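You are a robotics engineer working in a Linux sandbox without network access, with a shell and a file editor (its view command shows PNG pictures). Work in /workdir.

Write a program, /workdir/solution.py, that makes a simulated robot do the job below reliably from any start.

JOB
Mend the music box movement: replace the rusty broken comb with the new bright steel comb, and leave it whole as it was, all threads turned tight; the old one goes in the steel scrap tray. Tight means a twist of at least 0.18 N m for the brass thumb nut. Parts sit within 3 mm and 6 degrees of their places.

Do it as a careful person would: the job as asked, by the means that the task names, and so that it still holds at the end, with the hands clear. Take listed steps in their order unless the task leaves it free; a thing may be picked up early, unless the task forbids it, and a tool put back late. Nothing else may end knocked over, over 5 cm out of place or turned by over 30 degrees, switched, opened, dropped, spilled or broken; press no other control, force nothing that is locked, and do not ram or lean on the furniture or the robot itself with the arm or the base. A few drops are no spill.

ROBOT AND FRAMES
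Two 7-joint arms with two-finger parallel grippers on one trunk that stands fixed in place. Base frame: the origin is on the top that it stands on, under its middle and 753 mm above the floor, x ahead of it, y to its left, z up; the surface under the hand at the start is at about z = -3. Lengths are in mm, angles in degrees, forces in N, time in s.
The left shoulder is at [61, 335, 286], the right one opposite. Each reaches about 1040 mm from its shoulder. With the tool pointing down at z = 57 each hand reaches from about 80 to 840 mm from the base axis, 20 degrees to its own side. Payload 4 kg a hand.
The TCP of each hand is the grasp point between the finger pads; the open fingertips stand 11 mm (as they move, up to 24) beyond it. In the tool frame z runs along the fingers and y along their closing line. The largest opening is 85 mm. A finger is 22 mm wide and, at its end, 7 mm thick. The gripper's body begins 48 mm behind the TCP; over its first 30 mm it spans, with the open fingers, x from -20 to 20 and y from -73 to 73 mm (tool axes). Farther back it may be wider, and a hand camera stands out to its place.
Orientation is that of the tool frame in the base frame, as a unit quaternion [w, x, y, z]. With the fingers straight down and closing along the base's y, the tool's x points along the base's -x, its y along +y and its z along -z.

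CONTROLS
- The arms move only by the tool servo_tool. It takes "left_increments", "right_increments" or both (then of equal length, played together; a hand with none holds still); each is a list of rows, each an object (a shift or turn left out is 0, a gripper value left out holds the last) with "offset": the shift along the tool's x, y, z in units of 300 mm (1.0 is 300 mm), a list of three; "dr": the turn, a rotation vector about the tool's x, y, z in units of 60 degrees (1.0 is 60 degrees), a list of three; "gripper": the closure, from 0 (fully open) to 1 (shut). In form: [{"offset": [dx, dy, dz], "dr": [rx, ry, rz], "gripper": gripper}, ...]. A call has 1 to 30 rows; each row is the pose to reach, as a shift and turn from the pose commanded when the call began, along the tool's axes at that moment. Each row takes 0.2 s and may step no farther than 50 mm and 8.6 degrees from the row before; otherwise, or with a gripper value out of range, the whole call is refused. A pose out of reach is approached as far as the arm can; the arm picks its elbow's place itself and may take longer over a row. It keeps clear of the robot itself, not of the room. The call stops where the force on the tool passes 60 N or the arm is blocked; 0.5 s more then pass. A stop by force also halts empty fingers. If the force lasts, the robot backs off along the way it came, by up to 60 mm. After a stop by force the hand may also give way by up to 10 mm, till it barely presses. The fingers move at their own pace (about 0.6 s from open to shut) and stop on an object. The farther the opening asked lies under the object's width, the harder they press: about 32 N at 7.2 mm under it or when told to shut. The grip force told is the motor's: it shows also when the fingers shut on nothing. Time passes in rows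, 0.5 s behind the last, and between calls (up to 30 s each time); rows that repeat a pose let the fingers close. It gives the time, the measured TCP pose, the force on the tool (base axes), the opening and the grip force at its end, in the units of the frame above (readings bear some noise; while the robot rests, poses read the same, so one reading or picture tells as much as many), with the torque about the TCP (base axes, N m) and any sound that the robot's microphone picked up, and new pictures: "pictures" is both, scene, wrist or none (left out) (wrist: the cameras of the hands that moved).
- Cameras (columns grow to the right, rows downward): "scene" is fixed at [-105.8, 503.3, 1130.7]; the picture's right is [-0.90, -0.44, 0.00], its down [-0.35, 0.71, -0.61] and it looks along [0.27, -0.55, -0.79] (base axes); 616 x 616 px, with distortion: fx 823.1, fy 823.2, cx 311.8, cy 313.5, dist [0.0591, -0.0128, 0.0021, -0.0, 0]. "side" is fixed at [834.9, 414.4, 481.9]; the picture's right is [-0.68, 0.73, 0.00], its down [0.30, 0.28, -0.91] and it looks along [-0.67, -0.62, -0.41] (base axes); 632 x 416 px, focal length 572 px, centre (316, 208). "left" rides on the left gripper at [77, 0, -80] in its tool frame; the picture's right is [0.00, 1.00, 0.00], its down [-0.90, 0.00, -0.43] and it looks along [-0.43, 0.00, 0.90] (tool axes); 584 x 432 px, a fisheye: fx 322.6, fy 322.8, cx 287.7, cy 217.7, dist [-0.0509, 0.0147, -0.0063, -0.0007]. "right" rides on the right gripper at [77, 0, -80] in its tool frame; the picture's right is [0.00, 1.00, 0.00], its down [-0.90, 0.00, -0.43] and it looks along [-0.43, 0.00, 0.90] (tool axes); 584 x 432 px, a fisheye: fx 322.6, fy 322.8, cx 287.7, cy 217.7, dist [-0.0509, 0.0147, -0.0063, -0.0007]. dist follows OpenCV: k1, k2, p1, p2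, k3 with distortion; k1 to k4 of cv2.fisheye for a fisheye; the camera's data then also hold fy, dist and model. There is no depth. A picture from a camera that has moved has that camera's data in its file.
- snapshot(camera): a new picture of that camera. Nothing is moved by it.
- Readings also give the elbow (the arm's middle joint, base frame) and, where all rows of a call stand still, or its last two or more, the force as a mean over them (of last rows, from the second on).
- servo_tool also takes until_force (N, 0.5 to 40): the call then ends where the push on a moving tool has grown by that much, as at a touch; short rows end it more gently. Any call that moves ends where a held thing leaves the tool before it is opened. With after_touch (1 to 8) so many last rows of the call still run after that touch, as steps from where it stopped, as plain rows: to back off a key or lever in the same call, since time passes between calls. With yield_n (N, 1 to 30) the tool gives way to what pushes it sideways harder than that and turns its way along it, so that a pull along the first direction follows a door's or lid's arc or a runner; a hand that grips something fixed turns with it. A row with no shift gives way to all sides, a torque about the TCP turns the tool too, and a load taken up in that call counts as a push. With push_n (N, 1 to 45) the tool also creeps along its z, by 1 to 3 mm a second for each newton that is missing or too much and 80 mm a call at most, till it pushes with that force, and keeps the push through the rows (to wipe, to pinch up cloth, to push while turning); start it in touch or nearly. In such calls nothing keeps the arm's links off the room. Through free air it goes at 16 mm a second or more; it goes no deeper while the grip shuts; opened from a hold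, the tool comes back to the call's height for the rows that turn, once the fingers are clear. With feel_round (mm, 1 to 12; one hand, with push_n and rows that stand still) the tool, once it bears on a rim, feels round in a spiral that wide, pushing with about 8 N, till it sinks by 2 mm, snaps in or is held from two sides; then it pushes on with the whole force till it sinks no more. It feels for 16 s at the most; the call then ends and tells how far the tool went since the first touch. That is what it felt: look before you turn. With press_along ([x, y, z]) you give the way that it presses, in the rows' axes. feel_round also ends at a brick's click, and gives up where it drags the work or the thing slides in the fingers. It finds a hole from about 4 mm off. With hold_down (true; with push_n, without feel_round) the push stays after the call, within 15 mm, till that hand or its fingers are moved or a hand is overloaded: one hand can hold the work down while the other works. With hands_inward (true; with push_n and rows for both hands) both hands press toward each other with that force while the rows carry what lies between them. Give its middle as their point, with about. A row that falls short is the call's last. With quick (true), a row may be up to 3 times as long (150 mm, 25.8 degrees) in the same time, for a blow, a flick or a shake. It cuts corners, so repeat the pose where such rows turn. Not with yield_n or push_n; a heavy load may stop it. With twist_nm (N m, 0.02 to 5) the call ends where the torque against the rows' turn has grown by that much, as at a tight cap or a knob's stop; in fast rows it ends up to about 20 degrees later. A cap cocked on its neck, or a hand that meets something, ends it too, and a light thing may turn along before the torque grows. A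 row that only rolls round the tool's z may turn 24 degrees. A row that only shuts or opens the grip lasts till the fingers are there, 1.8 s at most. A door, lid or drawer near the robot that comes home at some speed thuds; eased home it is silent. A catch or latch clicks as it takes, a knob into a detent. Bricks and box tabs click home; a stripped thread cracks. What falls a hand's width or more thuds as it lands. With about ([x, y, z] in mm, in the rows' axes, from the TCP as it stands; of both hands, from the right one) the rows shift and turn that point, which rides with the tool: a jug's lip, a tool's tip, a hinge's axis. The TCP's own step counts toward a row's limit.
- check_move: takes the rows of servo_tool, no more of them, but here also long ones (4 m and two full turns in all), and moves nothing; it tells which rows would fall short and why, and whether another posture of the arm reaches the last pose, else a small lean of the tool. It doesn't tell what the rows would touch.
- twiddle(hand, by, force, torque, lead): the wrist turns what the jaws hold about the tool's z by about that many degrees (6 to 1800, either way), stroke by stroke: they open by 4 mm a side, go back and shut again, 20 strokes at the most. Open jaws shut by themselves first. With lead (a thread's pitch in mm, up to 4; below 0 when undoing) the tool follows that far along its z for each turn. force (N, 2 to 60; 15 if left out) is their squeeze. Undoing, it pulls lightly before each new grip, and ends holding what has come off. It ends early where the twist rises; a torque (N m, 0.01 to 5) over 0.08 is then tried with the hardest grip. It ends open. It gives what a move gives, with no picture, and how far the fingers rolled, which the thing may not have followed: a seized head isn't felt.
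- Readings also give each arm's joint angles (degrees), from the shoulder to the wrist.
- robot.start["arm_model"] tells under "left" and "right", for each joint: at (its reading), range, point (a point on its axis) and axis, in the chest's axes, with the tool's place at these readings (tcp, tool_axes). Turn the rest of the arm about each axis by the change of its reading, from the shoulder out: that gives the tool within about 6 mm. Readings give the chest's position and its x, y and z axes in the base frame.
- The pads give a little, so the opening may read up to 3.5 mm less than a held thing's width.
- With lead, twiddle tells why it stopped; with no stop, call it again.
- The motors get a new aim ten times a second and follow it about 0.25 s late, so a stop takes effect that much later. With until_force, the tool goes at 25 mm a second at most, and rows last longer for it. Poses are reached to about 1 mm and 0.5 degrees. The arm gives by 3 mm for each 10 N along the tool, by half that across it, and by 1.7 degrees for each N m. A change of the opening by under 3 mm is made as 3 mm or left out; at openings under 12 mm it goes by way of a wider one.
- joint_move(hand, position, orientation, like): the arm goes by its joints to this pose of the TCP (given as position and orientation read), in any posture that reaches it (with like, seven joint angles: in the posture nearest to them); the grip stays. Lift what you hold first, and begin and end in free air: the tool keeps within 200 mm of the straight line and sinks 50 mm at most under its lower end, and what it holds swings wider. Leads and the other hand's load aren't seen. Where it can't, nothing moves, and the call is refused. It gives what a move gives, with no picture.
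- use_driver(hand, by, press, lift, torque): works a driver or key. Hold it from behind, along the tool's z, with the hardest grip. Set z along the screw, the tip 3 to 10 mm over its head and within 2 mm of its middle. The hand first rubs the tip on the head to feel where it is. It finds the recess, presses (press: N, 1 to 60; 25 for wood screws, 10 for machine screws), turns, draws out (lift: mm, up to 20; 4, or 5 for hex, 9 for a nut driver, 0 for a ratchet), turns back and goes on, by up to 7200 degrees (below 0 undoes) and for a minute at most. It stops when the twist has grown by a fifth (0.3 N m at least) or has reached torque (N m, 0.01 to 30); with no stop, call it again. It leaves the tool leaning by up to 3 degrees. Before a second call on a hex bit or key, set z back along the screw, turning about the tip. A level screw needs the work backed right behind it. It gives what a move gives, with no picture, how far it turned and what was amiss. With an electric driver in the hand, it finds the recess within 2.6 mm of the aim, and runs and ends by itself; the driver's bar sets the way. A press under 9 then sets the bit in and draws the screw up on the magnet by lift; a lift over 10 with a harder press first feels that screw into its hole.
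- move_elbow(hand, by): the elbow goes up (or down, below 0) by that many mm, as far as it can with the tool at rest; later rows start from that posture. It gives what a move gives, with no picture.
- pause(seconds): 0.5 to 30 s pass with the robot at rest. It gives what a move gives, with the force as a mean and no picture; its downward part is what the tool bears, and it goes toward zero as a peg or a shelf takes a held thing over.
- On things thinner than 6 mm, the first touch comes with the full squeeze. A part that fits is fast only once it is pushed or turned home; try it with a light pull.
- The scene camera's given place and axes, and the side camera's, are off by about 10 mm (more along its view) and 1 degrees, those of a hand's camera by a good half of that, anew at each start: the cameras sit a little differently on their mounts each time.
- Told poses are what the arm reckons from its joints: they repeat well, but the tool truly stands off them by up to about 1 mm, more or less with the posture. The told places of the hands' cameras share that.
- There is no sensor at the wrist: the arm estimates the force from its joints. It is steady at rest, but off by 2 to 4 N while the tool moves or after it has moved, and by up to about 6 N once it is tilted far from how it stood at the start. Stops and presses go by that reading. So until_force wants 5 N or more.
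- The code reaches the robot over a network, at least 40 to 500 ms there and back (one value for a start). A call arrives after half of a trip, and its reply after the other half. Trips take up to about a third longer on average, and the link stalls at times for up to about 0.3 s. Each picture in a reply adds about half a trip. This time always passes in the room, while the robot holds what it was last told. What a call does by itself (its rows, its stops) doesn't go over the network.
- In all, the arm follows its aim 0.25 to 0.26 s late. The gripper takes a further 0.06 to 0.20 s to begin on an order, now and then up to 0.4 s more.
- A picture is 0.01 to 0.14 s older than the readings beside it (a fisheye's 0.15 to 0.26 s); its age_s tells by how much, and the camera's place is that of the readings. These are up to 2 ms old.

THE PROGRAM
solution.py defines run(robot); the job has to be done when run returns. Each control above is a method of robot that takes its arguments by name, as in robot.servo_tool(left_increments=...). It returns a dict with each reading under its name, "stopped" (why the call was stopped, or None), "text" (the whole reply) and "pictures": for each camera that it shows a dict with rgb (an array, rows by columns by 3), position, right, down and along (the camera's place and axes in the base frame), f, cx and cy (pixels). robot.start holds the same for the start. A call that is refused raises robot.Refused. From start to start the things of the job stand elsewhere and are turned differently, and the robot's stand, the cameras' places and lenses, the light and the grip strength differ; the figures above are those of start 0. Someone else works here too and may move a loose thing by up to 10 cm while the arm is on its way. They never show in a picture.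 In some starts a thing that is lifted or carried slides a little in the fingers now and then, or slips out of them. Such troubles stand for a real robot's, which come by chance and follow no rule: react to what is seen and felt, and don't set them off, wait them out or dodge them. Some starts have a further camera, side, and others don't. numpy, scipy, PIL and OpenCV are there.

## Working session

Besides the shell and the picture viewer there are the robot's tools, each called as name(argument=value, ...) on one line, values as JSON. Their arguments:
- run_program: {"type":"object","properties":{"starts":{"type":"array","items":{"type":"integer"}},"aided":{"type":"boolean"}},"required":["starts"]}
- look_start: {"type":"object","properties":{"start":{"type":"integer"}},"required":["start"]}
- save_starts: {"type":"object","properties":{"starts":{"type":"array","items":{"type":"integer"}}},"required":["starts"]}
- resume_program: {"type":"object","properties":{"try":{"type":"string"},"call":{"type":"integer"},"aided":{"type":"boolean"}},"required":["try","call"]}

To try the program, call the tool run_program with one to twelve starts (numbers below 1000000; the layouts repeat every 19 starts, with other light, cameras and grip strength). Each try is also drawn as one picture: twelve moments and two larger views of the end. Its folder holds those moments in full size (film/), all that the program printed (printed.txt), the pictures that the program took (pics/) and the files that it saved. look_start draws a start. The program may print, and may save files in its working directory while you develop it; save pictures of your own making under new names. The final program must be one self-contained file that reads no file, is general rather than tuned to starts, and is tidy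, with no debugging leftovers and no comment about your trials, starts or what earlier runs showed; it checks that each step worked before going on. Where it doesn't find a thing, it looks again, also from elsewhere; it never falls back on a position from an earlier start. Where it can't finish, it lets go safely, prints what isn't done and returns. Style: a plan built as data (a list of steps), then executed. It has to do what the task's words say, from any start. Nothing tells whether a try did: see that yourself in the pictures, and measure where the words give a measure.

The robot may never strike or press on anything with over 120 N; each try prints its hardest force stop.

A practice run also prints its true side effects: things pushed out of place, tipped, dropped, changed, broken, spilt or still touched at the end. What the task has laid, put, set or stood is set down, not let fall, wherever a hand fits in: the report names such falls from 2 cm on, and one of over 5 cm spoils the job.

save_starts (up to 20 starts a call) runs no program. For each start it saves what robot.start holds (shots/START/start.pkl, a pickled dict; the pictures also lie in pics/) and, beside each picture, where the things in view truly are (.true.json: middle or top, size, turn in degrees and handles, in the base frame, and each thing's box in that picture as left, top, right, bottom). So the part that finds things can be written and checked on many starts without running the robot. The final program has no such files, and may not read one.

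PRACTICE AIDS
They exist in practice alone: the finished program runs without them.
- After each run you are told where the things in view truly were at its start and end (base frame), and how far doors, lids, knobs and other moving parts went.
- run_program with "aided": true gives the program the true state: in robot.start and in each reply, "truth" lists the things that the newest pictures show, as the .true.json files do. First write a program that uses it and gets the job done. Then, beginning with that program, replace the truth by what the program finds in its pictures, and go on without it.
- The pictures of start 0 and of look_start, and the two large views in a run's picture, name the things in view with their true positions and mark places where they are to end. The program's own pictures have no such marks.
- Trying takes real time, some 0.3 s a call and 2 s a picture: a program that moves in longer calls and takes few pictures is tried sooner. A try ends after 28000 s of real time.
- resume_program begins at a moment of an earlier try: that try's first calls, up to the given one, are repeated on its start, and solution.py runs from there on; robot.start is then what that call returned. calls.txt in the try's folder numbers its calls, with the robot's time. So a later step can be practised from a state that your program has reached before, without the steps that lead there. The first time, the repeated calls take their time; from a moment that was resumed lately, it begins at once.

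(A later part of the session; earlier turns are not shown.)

run_program(starts=[810001,810002,810003,810004,810005,810006,810007,810008,810009,810010,810011,810012])

```text
start 810001: the program ran to its end; ended at 719 s after 429 calls; force stops 0; side effects: none; picture: runs/033_start810001/film.png
truly, at the start (base frame, mm): music box movement middle [258.0, 15.0, 39.0], turned -75.0 degrees; bright steel comb middle [148.0, 209.0, 7.0], turned -18.0 degrees; black clamp bar middle [229.0, 8.0, 57.0], turned -75.0 degrees; brass thumb nut middle [229.0, 8.0, 69.0], turned -75.0 degrees; rusty broken comb middle [242.0, 11.0, 47.0], turned -75.0 degrees; steel scrap tray top [287.0, -173.0, 6.0], turned -75.0 degrees; music box movement leaflet middle [463.0, 96.0, 126.0], turned -75.0 degrees; red model lodge middle [596.0, 298.0, 66.0], turned 105.0 degrees; black light hub middle [637.0, 141.0, 28.0], turned 105.0 degrees; green model mill middle [568.0, 407.0, 68.0], turned 105.0 degrees; red project board middle [258.0, 15.0, -2.0], turned -75.0 degrees; steel scrap tray middle [287.0, -173.0, 11.0], turned -75.0 degrees; yellow model bakery middle [678.0, -15.0, 63.0], turned 105.0 degrees; blue model chapel middle [706.0, -125.0, 75.0], turned 105.0 degrees; white plug middle [725.0, 195.0, 9.0], turned 105.0 degrees; brown project board middle [739.0, 168.0, 13.0], turned 105.0 degrees
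truly, at the end (base frame, mm): music box movement middle [258.0, 17.0, 39.0], turned -76.0 degrees; bright steel comb middle [242.0, 13.0, 47.0], turned -77.0 degrees; black clamp bar middle [229.0, 10.0, 57.0], turned -76.0 degrees; brass thumb nut middle [229.0, 10.0, 69.0], turned -142.0 degrees; rusty broken comb middle [288.0, -174.0, 11.0], turned 15.0 degrees; steel scrap tray top [287.0, -173.0, 6.0], turned -75.0 degrees
Setback: the old comb slipped out of the fingers
The comb is replaced and the nut is tight.

start 810002: the program ran to its end; ended at 798 s after 439 calls; force stops 0; side effects: none; picture: runs/033_start810002/film.png
truly, at the start (base frame, mm): music box movement middle [260.0, -15.0, 38.0], turned -91.0 degrees; bright steel comb middle [162.0, 196.0, 6.0], turned -139.0 degrees; black clamp bar middle [230.0, -15.0, 56.0], turned -91.0 degrees; brass thumb nut middle [230.0, -15.0, 68.0], turned -91.0 degrees; rusty broken comb middle [244.0, -15.0, 46.0], turned -91.0 degrees; steel scrap tray top [237.0, -205.0, 5.0], turned -91.0 degrees; blue model chapel middle [654.0, -297.0, 75.0], turned 89.0 degrees; yellow model bakery middle [656.0, -184.0, 63.0], turned 89.0 degrees; white plug middle [754.0, -228.0, 8.0], turned 89.0 degrees; music box movement leaflet middle [479.0, -19.0, 126.0], turned -91.0 degrees; black light hub middle [659.0, -22.0, 27.0], turned 89.0 degrees; green model mill middle [664.0, 253.0, 68.0], turned 89.0 degrees; red model lodge middle [662.0, 140.0, 65.0], turned 89.0 degrees; white lead middle [854.0, -288.0, 4.0]; steel scrap tray middle [237.0, -205.0, 10.0], turned -91.0 degrees; white plug middle [757.0, -53.0, 8.0], turned 89.0 degrees
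truly, at the end (base frame, mm): music box movement middle [260.0, -15.0, 38.0], turned -91.0 degrees; bright steel comb middle [244.0, -15.0, 46.0], turned -92.0 degrees; black clamp bar middle [231.0, -14.0, 56.0], turned -91.0 degrees; brass thumb nut middle [230.0, -15.0, 68.0], turned -123.0 degrees; rusty broken comb middle [236.0, -206.0, 10.0], turned 179.0 degrees; steel scrap tray top [237.0, -205.0, 5.0], turned -91.0 degrees
The comb is replaced and the nut is tight.

start 810003: the program ran to its end; ended at 772 s after 410 calls; force stops 0; side effects: none; picture: runs/033_start810003/film.png
truly, at the start (base frame, mm): music box movement middle [291.0, 25.0, 41.0], turned -90.0 degrees; bright steel comb middle [194.0, 222.0, 9.0], turned 113.0 degrees; black clamp bar middle [261.0, 24.0, 59.0], turned -90.0 degrees; brass thumb nut middle [261.0, 25.0, 71.0], turned -90.0 degrees; rusty broken comb middle [275.0, 25.0, 49.0], turned -90.0 degrees; steel scrap tray top [273.0, -165.0, 8.0], turned -90.0 degrees; music box movement leaflet middle [510.0, 57.0, 129.0], turned -91.0 degrees; steel scrap tray middle [273.0, -165.0, 13.0], turned -90.0 degrees; yellow model bakery middle [691.0, -134.0, 66.0], turned 90.0 degrees; blue model chapel middle [692.0, -247.0, 78.0], turned 90.0 degrees; red project board middle [291.0, 25.0, 0.0], turned -90.0 degrees; green model mill middle [688.0, 303.0, 71.0], turned 90.0 degrees
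truly, at the end (base frame, mm): music box movement middle [291.0, 24.0, 41.0], turned -94.0 degrees; bright steel comb middle [275.0, 25.0, 49.0], turned -93.0 degrees; black clamp bar middle [261.0, 26.0, 59.0], turned -94.0 degrees; brass thumb nut middle [261.0, 26.0, 71.0], turned -167.0 degrees; rusty broken comb middle [273.0, -166.0, 13.0], turned -179.0 degrees; steel scrap tray top [273.0, -165.0, 8.0], turned -90.0 degrees
The comb is replaced and the nut is tight.

start 810004: the program ran to its end; ended at 774 s after 411 calls; force stops 0; side effects: none; picture: runs/033_start810004/film.png
truly, at the start (base frame, mm): music box movement middle [250.0, -21.0, 36.0], turned -94.0 degrees; bright steel comb middle [161.0, 218.0, 1.0], turned -72.0 degrees; black clamp bar middle [220.0, -19.0, 55.0], turned -94.0 degrees; brass thumb nut middle [220.0, -19.0, 67.0], turned -94.0 degrees; rusty broken comb middle [234.0, -20.0, 45.0], turned -94.0 degrees; steel scrap tray top [217.0, -209.0, 3.0], turned -94.0 degrees; music box movement leaflet middle [465.0, -107.0, 124.0], turned -94.0 degrees; red model lodge middle [659.0, 114.0, 64.0], turned 86.0 degrees; blue model chapel middle [630.0, -322.0, 73.0], turned 86.0 degrees; yellow model bakery middle [637.0, -209.0, 61.0], turned 86.0 degrees; green model mill middle [666.0, 227.0, 66.0], turned 86.0 degrees; black light hub middle [648.0, -48.0, 25.0], turned 86.0 degrees; red project board middle [250.0, -21.0, -5.0], turned -94.0 degrees; white plug middle [732.0, -258.0, 6.0], turned 86.0 degrees; steel scrap tray middle [217.0, -209.0, 8.0], turned -94.0 degrees; white plug middle [756.0, 91.0, 6.0], turned 86.0 degrees
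truly, at the end (base frame, mm): music box movement middle [249.0, -22.0, 36.0], turned -94.0 degrees; bright steel comb middle [234.0, -22.0, 45.0], turned -94.0 degrees; black clamp bar middle [219.0, -21.0, 55.0], turned -94.0 degrees; brass thumb nut middle [220.0, -20.0, 67.0], turned -101.0 degrees; rusty broken comb middle [217.0, -210.0, 9.0], turned 177.0 degrees; steel scrap tray top [217.0, -210.0, 3.0], turned -94.0 degrees
The comb is replaced and the nut is tight.

start 810005: the program ran to its end; ended at 721 s after 397 calls; force stops 0; side effects: none; picture: runs/033_start810005/film.png
truly, at the start (base frame, mm): music box movement middle [249.0, -21.0, 36.0], turned -102.0 degrees; bright steel comb middle [257.0, 182.0, 5.0], turned -108.0 degrees; black clamp bar middle [220.0, -15.0, 55.0], turned -102.0 degrees; brass thumb nut middle [220.0, -14.0, 67.0], turned -102.0 degrees; rusty broken comb middle [233.0, -17.0, 45.0], turned -102.0 degrees; steel scrap tray top [189.0, -202.0, 3.0], turned -102.0 degrees; yellow model bakery middle [604.0, -264.0, 61.0], turned 78.0 degrees; blue model chapel middle [580.0, -374.0, 73.0], turned 78.0 degrees; music box movement leaflet middle [461.0, -73.0, 124.0], turned -102.0 degrees; white plug middle [691.0, -326.0, 6.0], turned 78.0 degrees; white plug middle [667.0, -440.0, 6.0], turned 78.0 degrees; black light hub middle [639.0, -106.0, 25.0], turned 78.0 degrees; red model lodge middle [673.0, 53.0, 64.0], turned 78.0 degrees; green model mill middle [697.0, 163.0, 66.0], turned 78.0 degrees; white plug middle [729.0, -155.0, 6.0], turned 78.0 degrees; red project board middle [249.0, -21.0, -5.0], turned -102.0 degrees
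truly, at the end (base frame, mm): music box movement middle [248.0, -21.0, 36.0], turned -102.0 degrees; bright steel comb middle [231.0, -18.0, 45.0], turned -102.0 degrees; black clamp bar middle [218.0, -15.0, 55.0], turned -102.0 degrees; brass thumb nut middle [218.0, -15.0, 67.0], turned -175.0 degrees; rusty broken comb middle [188.0, -203.0, 9.0], turned 168.0 degrees; steel scrap tray top [189.0, -202.0, 3.0], turned -102.0 degrees
Setback: the bar has slid in the fingers
The comb is replaced and the nut is tight.

start 810006: the program ran to its end; ended at 764 s after 400 calls; force stops 0; side effects: none; picture: runs/033_start810006/film.png
truly, at the start (base frame, mm): music box movement middle [275.0, -58.0, 38.0], turned -100.0 degrees; bright steel comb middle [206.0, 106.0, 7.0], turned -87.0 degrees; black clamp bar middle [246.0, -53.0, 56.0], turned -100.0 degrees; brass thumb nut middle [246.0, -53.0, 68.0], turned -100.0 degrees; rusty broken comb middle [259.0, -55.0, 46.0], turned -100.0 degrees; steel scrap tray top [221.0, -241.0, 5.0], turned -100.0 degrees; music box movement leaflet middle [493.0, -85.0, 125.0], turned -101.0 degrees; red model lodge middle [697.0, 30.0, 65.0], turned 80.0 degrees; red project board middle [275.0, -58.0, -3.0], turned -100.0 degrees; green model mill middle [717.0, 141.0, 67.0], turned 80.0 degrees; blue model chapel middle [618.0, -400.0, 74.0], turned 80.0 degrees; black light hub middle [668.0, -129.0, 27.0], turned 80.0 degrees; yellow model bakery middle [639.0, -289.0, 62.0], turned 80.0 degrees; steel scrap tray middle [221.0, -241.0, 10.0], turned -100.0 degrees; brown project board middle [771.0, -148.0, 12.0], turned 80.0 degrees; white plug middle [728.0, -348.0, 8.0], turned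 80.0 degrees
truly, at the end (base frame, mm): music box movement middle [275.0, -59.0, 38.0], turned -100.0 degrees; bright steel comb middle [259.0, -57.0, 46.0], turned -101.0 degrees; black clamp bar middle [246.0, -54.0, 56.0], turned -101.0 degrees; brass thumb nut middle [246.0, -54.0, 68.0], turned -127.0 degrees; rusty broken comb middle [221.0, -241.0, 10.0], turned 170.0 degrees; steel scrap tray top [222.0, -241.0, 5.0], turned -100.0 degrees
The comb is replaced and the nut is tight.

start 810007: the program ran to its end; ended at 761 s after 413 calls; force stops 0; side effects: none; picture: runs/033_start810007/film.png
truly, at the start (base frame, mm): music box movement middle [214.0, -5.0, 41.0], turned -103.0 degrees; bright steel comb middle [154.0, 180.0, 10.0], turned -42.0 degrees; black clamp bar middle [185.0, 2.0, 60.0], turned -103.0 degrees; brass thumb nut middle [185.0, 2.0, 72.0], turned -103.0 degrees; rusty broken comb middle [198.0, -1.0, 50.0], turned -103.0 degrees; steel scrap tray top [152.0, -185.0, 8.0], turned -103.0 degrees; music box movement leaflet middle [424.0, -39.0, 129.0], turned -103.0 degrees; yellow model bakery middle [567.0, -251.0, 66.0], turned 77.0 degrees; blue model chapel middle [542.0, -361.0, 78.0], turned 77.0 degrees; black light hub middle [603.0, -93.0, 30.0], turned 77.0 degrees; red model lodge middle [639.0, 65.0, 69.0], turned 77.0 degrees; green model mill middle [664.0, 175.0, 71.0], turned 77.0 degrees; white plug middle [666.0, -257.0, 11.0], turned 77.0 degrees; steel scrap tray middle [152.0, -185.0, 13.0], turned -103.0 degrees; white plug middle [692.0, -144.0, 11.0], turned 77.0 degrees; red project board middle [214.0, -5.0, 0.0], turned -103.0 degrees
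truly, at the end (base frame, mm): music box movement middle [216.0, -7.0, 41.0], turned -107.0 degrees; bright steel comb middle [201.0, -3.0, 50.0], turned -107.0 degrees; black clamp bar middle [188.0, 2.0, 60.0], turned -107.0 degrees; brass thumb nut middle [187.0, 2.0, 72.0], turned -145.0 degrees; rusty broken comb middle [152.0, -186.0, 14.0], turned 167.0 degrees; steel scrap tray top [153.0, -185.0, 8.0], turned -103.0 degrees
The comb is replaced and the nut is tight.

start 810008: the program ran to its end; ended at 778 s after 407 calls; force stops 0; side effects: none; picture: runs/033_start810008/film.png
truly, at the start (base frame, mm): music box movement middle [262.0, -36.0, 43.0], turned -100.0 degrees; bright steel comb middle [273.0, 111.0, 11.0], turned 93.0 degrees; black clamp bar middle [233.0, -30.0, 61.0], turned -100.0 degrees; brass thumb nut middle [233.0, -30.0, 73.0], turned -100.0 degrees; rusty broken comb middle [246.0, -33.0, 51.0], turned -100.0 degrees; steel scrap tray top [209.0, -219.0, 10.0], turned -100.0 degrees; music box movement leaflet middle [468.0, -122.0, 130.0], turned -100.0 degrees; red model lodge middle [683.0, 54.0, 70.0], turned 80.0 degrees; yellow model bakery middle [626.0, -265.0, 67.0], turned 80.0 degrees; green model mill middle [703.0, 165.0, 72.0], turned 80.0 degrees; blue model chapel middle [607.0, -377.0, 79.0], turned 80.0 degrees; black light hub middle [655.0, -106.0, 32.0], turned 80.0 degrees; steel scrap tray middle [209.0, -219.0, 15.0], turned -100.0 degrees; brown project board middle [759.0, -124.0, 17.0], turned 80.0 degrees; red project board middle [262.0, -36.0, 2.0], turned -100.0 degrees
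truly, at the end (base frame, mm): music box movement middle [262.0, -37.0, 43.0], turned -100.0 degrees; bright steel comb middle [246.0, -35.0, 51.0], turned -99.0 degrees; black clamp bar middle [232.0, -32.0, 61.0], turned -100.0 degrees; brass thumb nut middle [232.0, -32.0, 73.0], turned -149.0 degrees; rusty broken comb middle [209.0, -221.0, 15.0], turned 170.0 degrees; steel scrap tray top [209.0, -219.0, 10.0], turned -100.0 degrees
Setback: the new comb is not where it was
The comb is replaced and the nut is tight.

start 810009: the program ran to its end; ended at 844 s after 403 calls; force stops 0; side effects: none; picture: runs/033_start810009/film.png
truly, at the start (base frame, mm): music box movement middle [261.0, -45.0, 37.0], turned -97.0 degrees; bright steel comb middle [191.0, 127.0, 6.0], turned 104.0 degrees; black clamp bar middle [231.0, -42.0, 56.0], turned -97.0 degrees; brass thumb nut middle [231.0, -42.0, 68.0], turned -97.0 degrees; rusty broken comb middle [245.0, -43.0, 46.0], turned -97.0 degrees; steel scrap tray top [219.0, -232.0, 4.0], turned -97.0 degrees; blue model chapel middle [618.0, -374.0, 74.0], turned 82.0 degrees; yellow model bakery middle [633.0, -262.0, 62.0], turned 82.0 degrees; red model lodge middle [677.0, 59.0, 65.0], turned 82.0 degrees; music box movement leaflet middle [482.0, -87.0, 125.0], turned -97.0 degrees; green model mill middle [692.0, 171.0, 67.0], turned 82.0 degrees; black light hub middle [655.0, -101.0, 26.0], turned 82.0 degrees; white plug middle [725.0, -317.0, 7.0], turned 82.0 degrees; white plug middle [709.0, -432.0, 7.0], turned 82.0 degrees; white plug middle [733.0, -259.0, 7.0], turned 82.0 degrees; steel scrap tray middle [219.0, -232.0, 9.0], turned -97.0 degrees
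truly, at the end (base frame, mm): music box movement middle [260.0, -45.0, 37.0], turned -97.0 degrees; bright steel comb middle [244.0, -43.0, 46.0], turned -96.0 degrees; black clamp bar middle [231.0, -42.0, 56.0], turned -97.0 degrees; brass thumb nut middle [231.0, -42.0, 68.0], turned -101.0 degrees; rusty broken comb middle [220.0, -230.0, 10.0], turned 174.0 degrees; steel scrap tray top [219.0, -231.0, 4.0], turned -97.0 degrees
The comb is replaced and the nut is tight.

start 810010: the program ran to its end; ended at 724 s after 408 calls; force stops 0; side effects: none; picture: runs/033_start810010/film.png
truly, at the start (base frame, mm): music box movement middle [284.0, -36.0, 37.0], turned -93.0 degrees; bright steel comb middle [255.0, 127.0, 5.0], turned -154.0 degrees; black clamp bar middle [254.0, -34.0, 55.0], turned -93.0 degrees; brass thumb nut middle [254.0, -34.0, 67.0], turned -93.0 degrees; rusty broken comb middle [267.0, -35.0, 45.0], turned -93.0 degrees; steel scrap tray top [253.0, -224.0, 4.0], turned -93.0 degrees; music box movement leaflet middle [502.0, -32.0, 124.0], turned -92.0 degrees; red model lodge middle [691.0, 104.0, 64.0], turned 87.0 degrees; blue model chapel middle [667.0, -332.0, 73.0], turned 87.0 degrees; yellow model bakery middle [673.0, -220.0, 61.0], turned 87.0 degrees; red project board middle [284.0, -36.0, -4.0], turned -93.0 degrees; green model mill middle [697.0, 217.0, 66.0], turned 87.0 degrees; black light hub middle [682.0, -58.0, 26.0], turned 87.0 degrees; steel scrap tray middle [253.0, -224.0, 9.0], turned -93.0 degrees; white plug middle [788.0, 82.0, 7.0], turned 87.0 degrees; white plug middle [769.0, -267.0, 7.0], turned 87.0 degrees
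truly, at the end (base frame, mm): music box movement middle [287.0, -37.0, 37.0], turned -93.0 degrees; bright steel comb middle [271.0, -36.0, 45.0], turned -93.0 degrees; black clamp bar middle [258.0, -36.0, 55.0], turned -92.0 degrees; brass thumb nut middle [257.0, -36.0, 67.0], turned 16.0 degrees; rusty broken comb middle [253.0, -226.0, 9.0], turned 178.0 degrees; steel scrap tray top [253.0, -224.0, 4.0], turned -93.0 degrees
The comb is replaced and the nut is tight.

start 810011: the program ran to its end; ended at 746 s after 416 calls; force stops 0; side effects: none; picture: runs/033_start810011/film.png
truly, at the start (base frame, mm): music box movement middle [273.0, -13.0, 39.0], turned -95.0 degrees; bright steel comb middle [194.0, 235.0, 8.0], turned -15.0 degrees; black clamp bar middle [243.0, -10.0, 58.0], turned -95.0 degrees; brass thumb nut middle [243.0, -10.0, 70.0], turned -95.0 degrees; rusty broken comb middle [256.0, -11.0, 48.0], turned -95.0 degrees; steel scrap tray top [235.0, -200.0, 6.0], turned -95.0 degrees; music box movement leaflet middle [492.0, 24.0, 127.0], turned -94.0 degrees; yellow model bakery middle [655.0, -210.0, 64.0], turned 85.0 degrees; blue model chapel middle [645.0, -323.0, 76.0], turned 85.0 degrees; black light hub middle [670.0, -49.0, 28.0], turned 85.0 degrees; red model lodge middle [685.0, 113.0, 67.0], turned 85.0 degrees; green model mill middle [695.0, 225.0, 69.0], turned 85.0 degrees; steel scrap tray middle [235.0, -200.0, 11.0], turned -95.0 degrees; red project board middle [273.0, -13.0, -2.0], turned -95.0 degrees; white plug middle [765.0, -87.0, 9.0], turned 85.0 degrees; brown project board middle [775.0, -58.0, 13.0], turned 85.0 degrees
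truly, at the end (base frame, mm): music box movement middle [271.0, -15.0, 39.0], turned -96.0 degrees; bright steel comb middle [254.0, -14.0, 48.0], turned -96.0 degrees; black clamp bar middle [241.0, -13.0, 58.0], turned -96.0 degrees; brass thumb nut middle [241.0, -12.0, 70.0], turned -103.0 degrees; rusty broken comb middle [236.0, -200.0, 12.0], turned 175.0 degrees; steel scrap tray top [235.0, -200.0, 6.0], turned -95.0 degrees
The comb is replaced and the nut is tight.

start 810012: the program ran to its end; ended at 838 s after 401 calls; force stops 0; side effects: none; picture: runs/033_start810012/film.png
truly, at the start (base frame, mm): music box movement middle [267.0, -51.0, 39.0], turned -100.0 degrees; bright steel comb middle [218.0, 176.0, 8.0], turned -34.0 degrees; black clamp bar middle [237.0, -46.0, 58.0], turned -100.0 degrees; brass thumb nut middle [237.0, -46.0, 70.0], turned -100.0 degrees; rusty broken comb middle [251.0, -48.0, 48.0], turned -100.0 degrees; steel scrap tray top [215.0, -235.0, 6.0], turned -100.0 degrees; music box movement leaflet middle [464.0, -167.0, 127.0], turned -99.0 degrees; blue model chapel middle [613.0, -390.0, 76.0], turned 80.0 degrees; yellow model bakery middle [632.0, -279.0, 64.0], turned 80.0 degrees; red model lodge middle [687.0, 41.0, 67.0], turned 80.0 degrees; green model mill middle [707.0, 152.0, 69.0], turned 80.0 degrees; red project board middle [267.0, -51.0, -2.0], turned -100.0 degrees; steel scrap tray middle [215.0, -235.0, 11.0], turned -100.0 degrees; white plug middle [722.0, -337.0, 9.0], turned 80.0 degrees; white plug middle [702.0, -451.0, 9.0], turned 80.0 degrees
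truly, at the end (base frame, mm): music box movement middle [266.0, -53.0, 39.0], turned -99.0 degrees; bright steel comb middle [250.0, -51.0, 48.0], turned -100.0 degrees; black clamp bar middle [237.0, -49.0, 58.0], turned -99.0 degrees; brass thumb nut middle [236.0, -49.0, 70.0], turned -145.0 degrees; rusty broken comb middle [215.0, -236.0, 12.0], turned 171.0 degrees; steel scrap tray top [215.0, -235.0, 6.0], turned -100.0 degrees
The comb is replaced and the nut is tight.
```

View /workdir/runs/033_start810001/film.png

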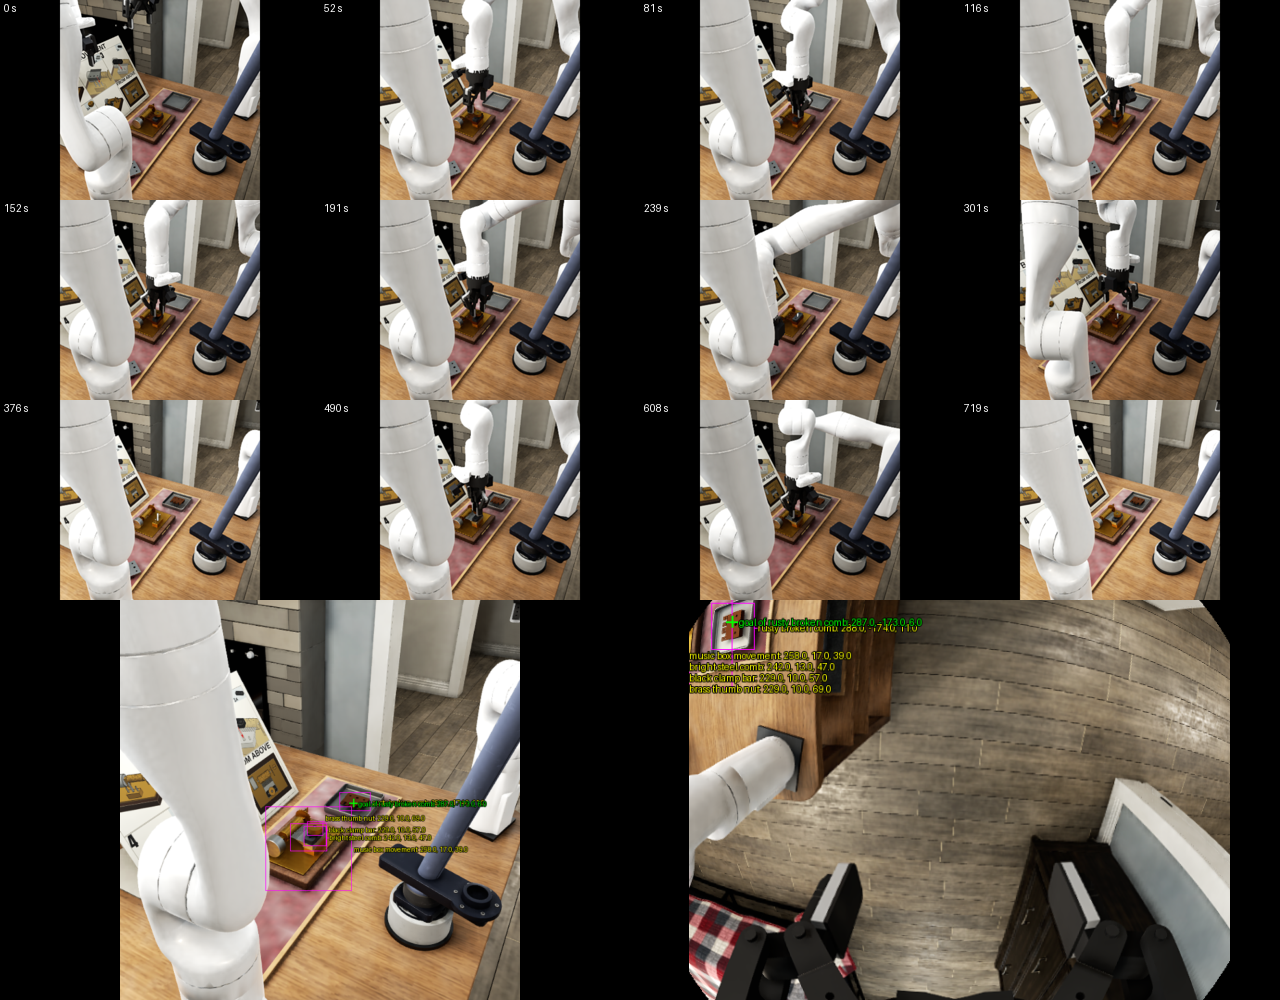

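```bash
cd /workdir && cmp solution.py runs/033_start810012/solution.py && echo same; grep -nE '^\s*(import|from) ' solution.py; grep -n 'print(' solution.py; grep -niE 'trial|start [0-9]|earlier run|debug|todo' solution.py
```

```text
same
6:from contextlib import contextmanager, suppress
7:from copy import copy
8:from functools import lru_cache
9:from itertools import combinations, islice, product
10:from operator import itemgetter
12:import cv2
13:import numpy as np
14:from numpy.linalg import inv, norm
15:from scipy.ndimage import maximum_filter1d
16:from scipy.spatial.transform import Rotation
1528:                print(f"Setback: {setback}")
1557:            print("Not done:", "; ".join(task for task, *_ in PLAN[index:]))
1560:        print("The comb is replaced and the nut is tight.")
```

```bash
cd /workdir && for d in $(grep -l 'Not done' runs/02[3-9]_*/printed.txt runs/03*/printed.txt); do echo "== $d"; uniq -c $d | cut -c1-150 | tail -6; done; ls -d runs/*_start215
```

```text
== runs/029_start700026/printed.txt
     10 Setback: the new comb is not to be seen
      1 Not done: fit the new comb; fit the clamp bar; put the thumb nut on; run the thumb nut down; tighten the thumb nut; leave the movement in its 
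runs/020_start215
```

```bash
cd /workdir && uniq -c runs/020_start215/printed.txt | cut -c1-170
```

```text
      1 Setback: the bar does not go over the stud
      6 Setback: the hands find no way to take the bar
      1 Not done: fit the clamp bar; put the thumb nut on; run the thumb nut down; tighten the thumb nut; leave the movement in its place; see that the thumb nut is down;
```

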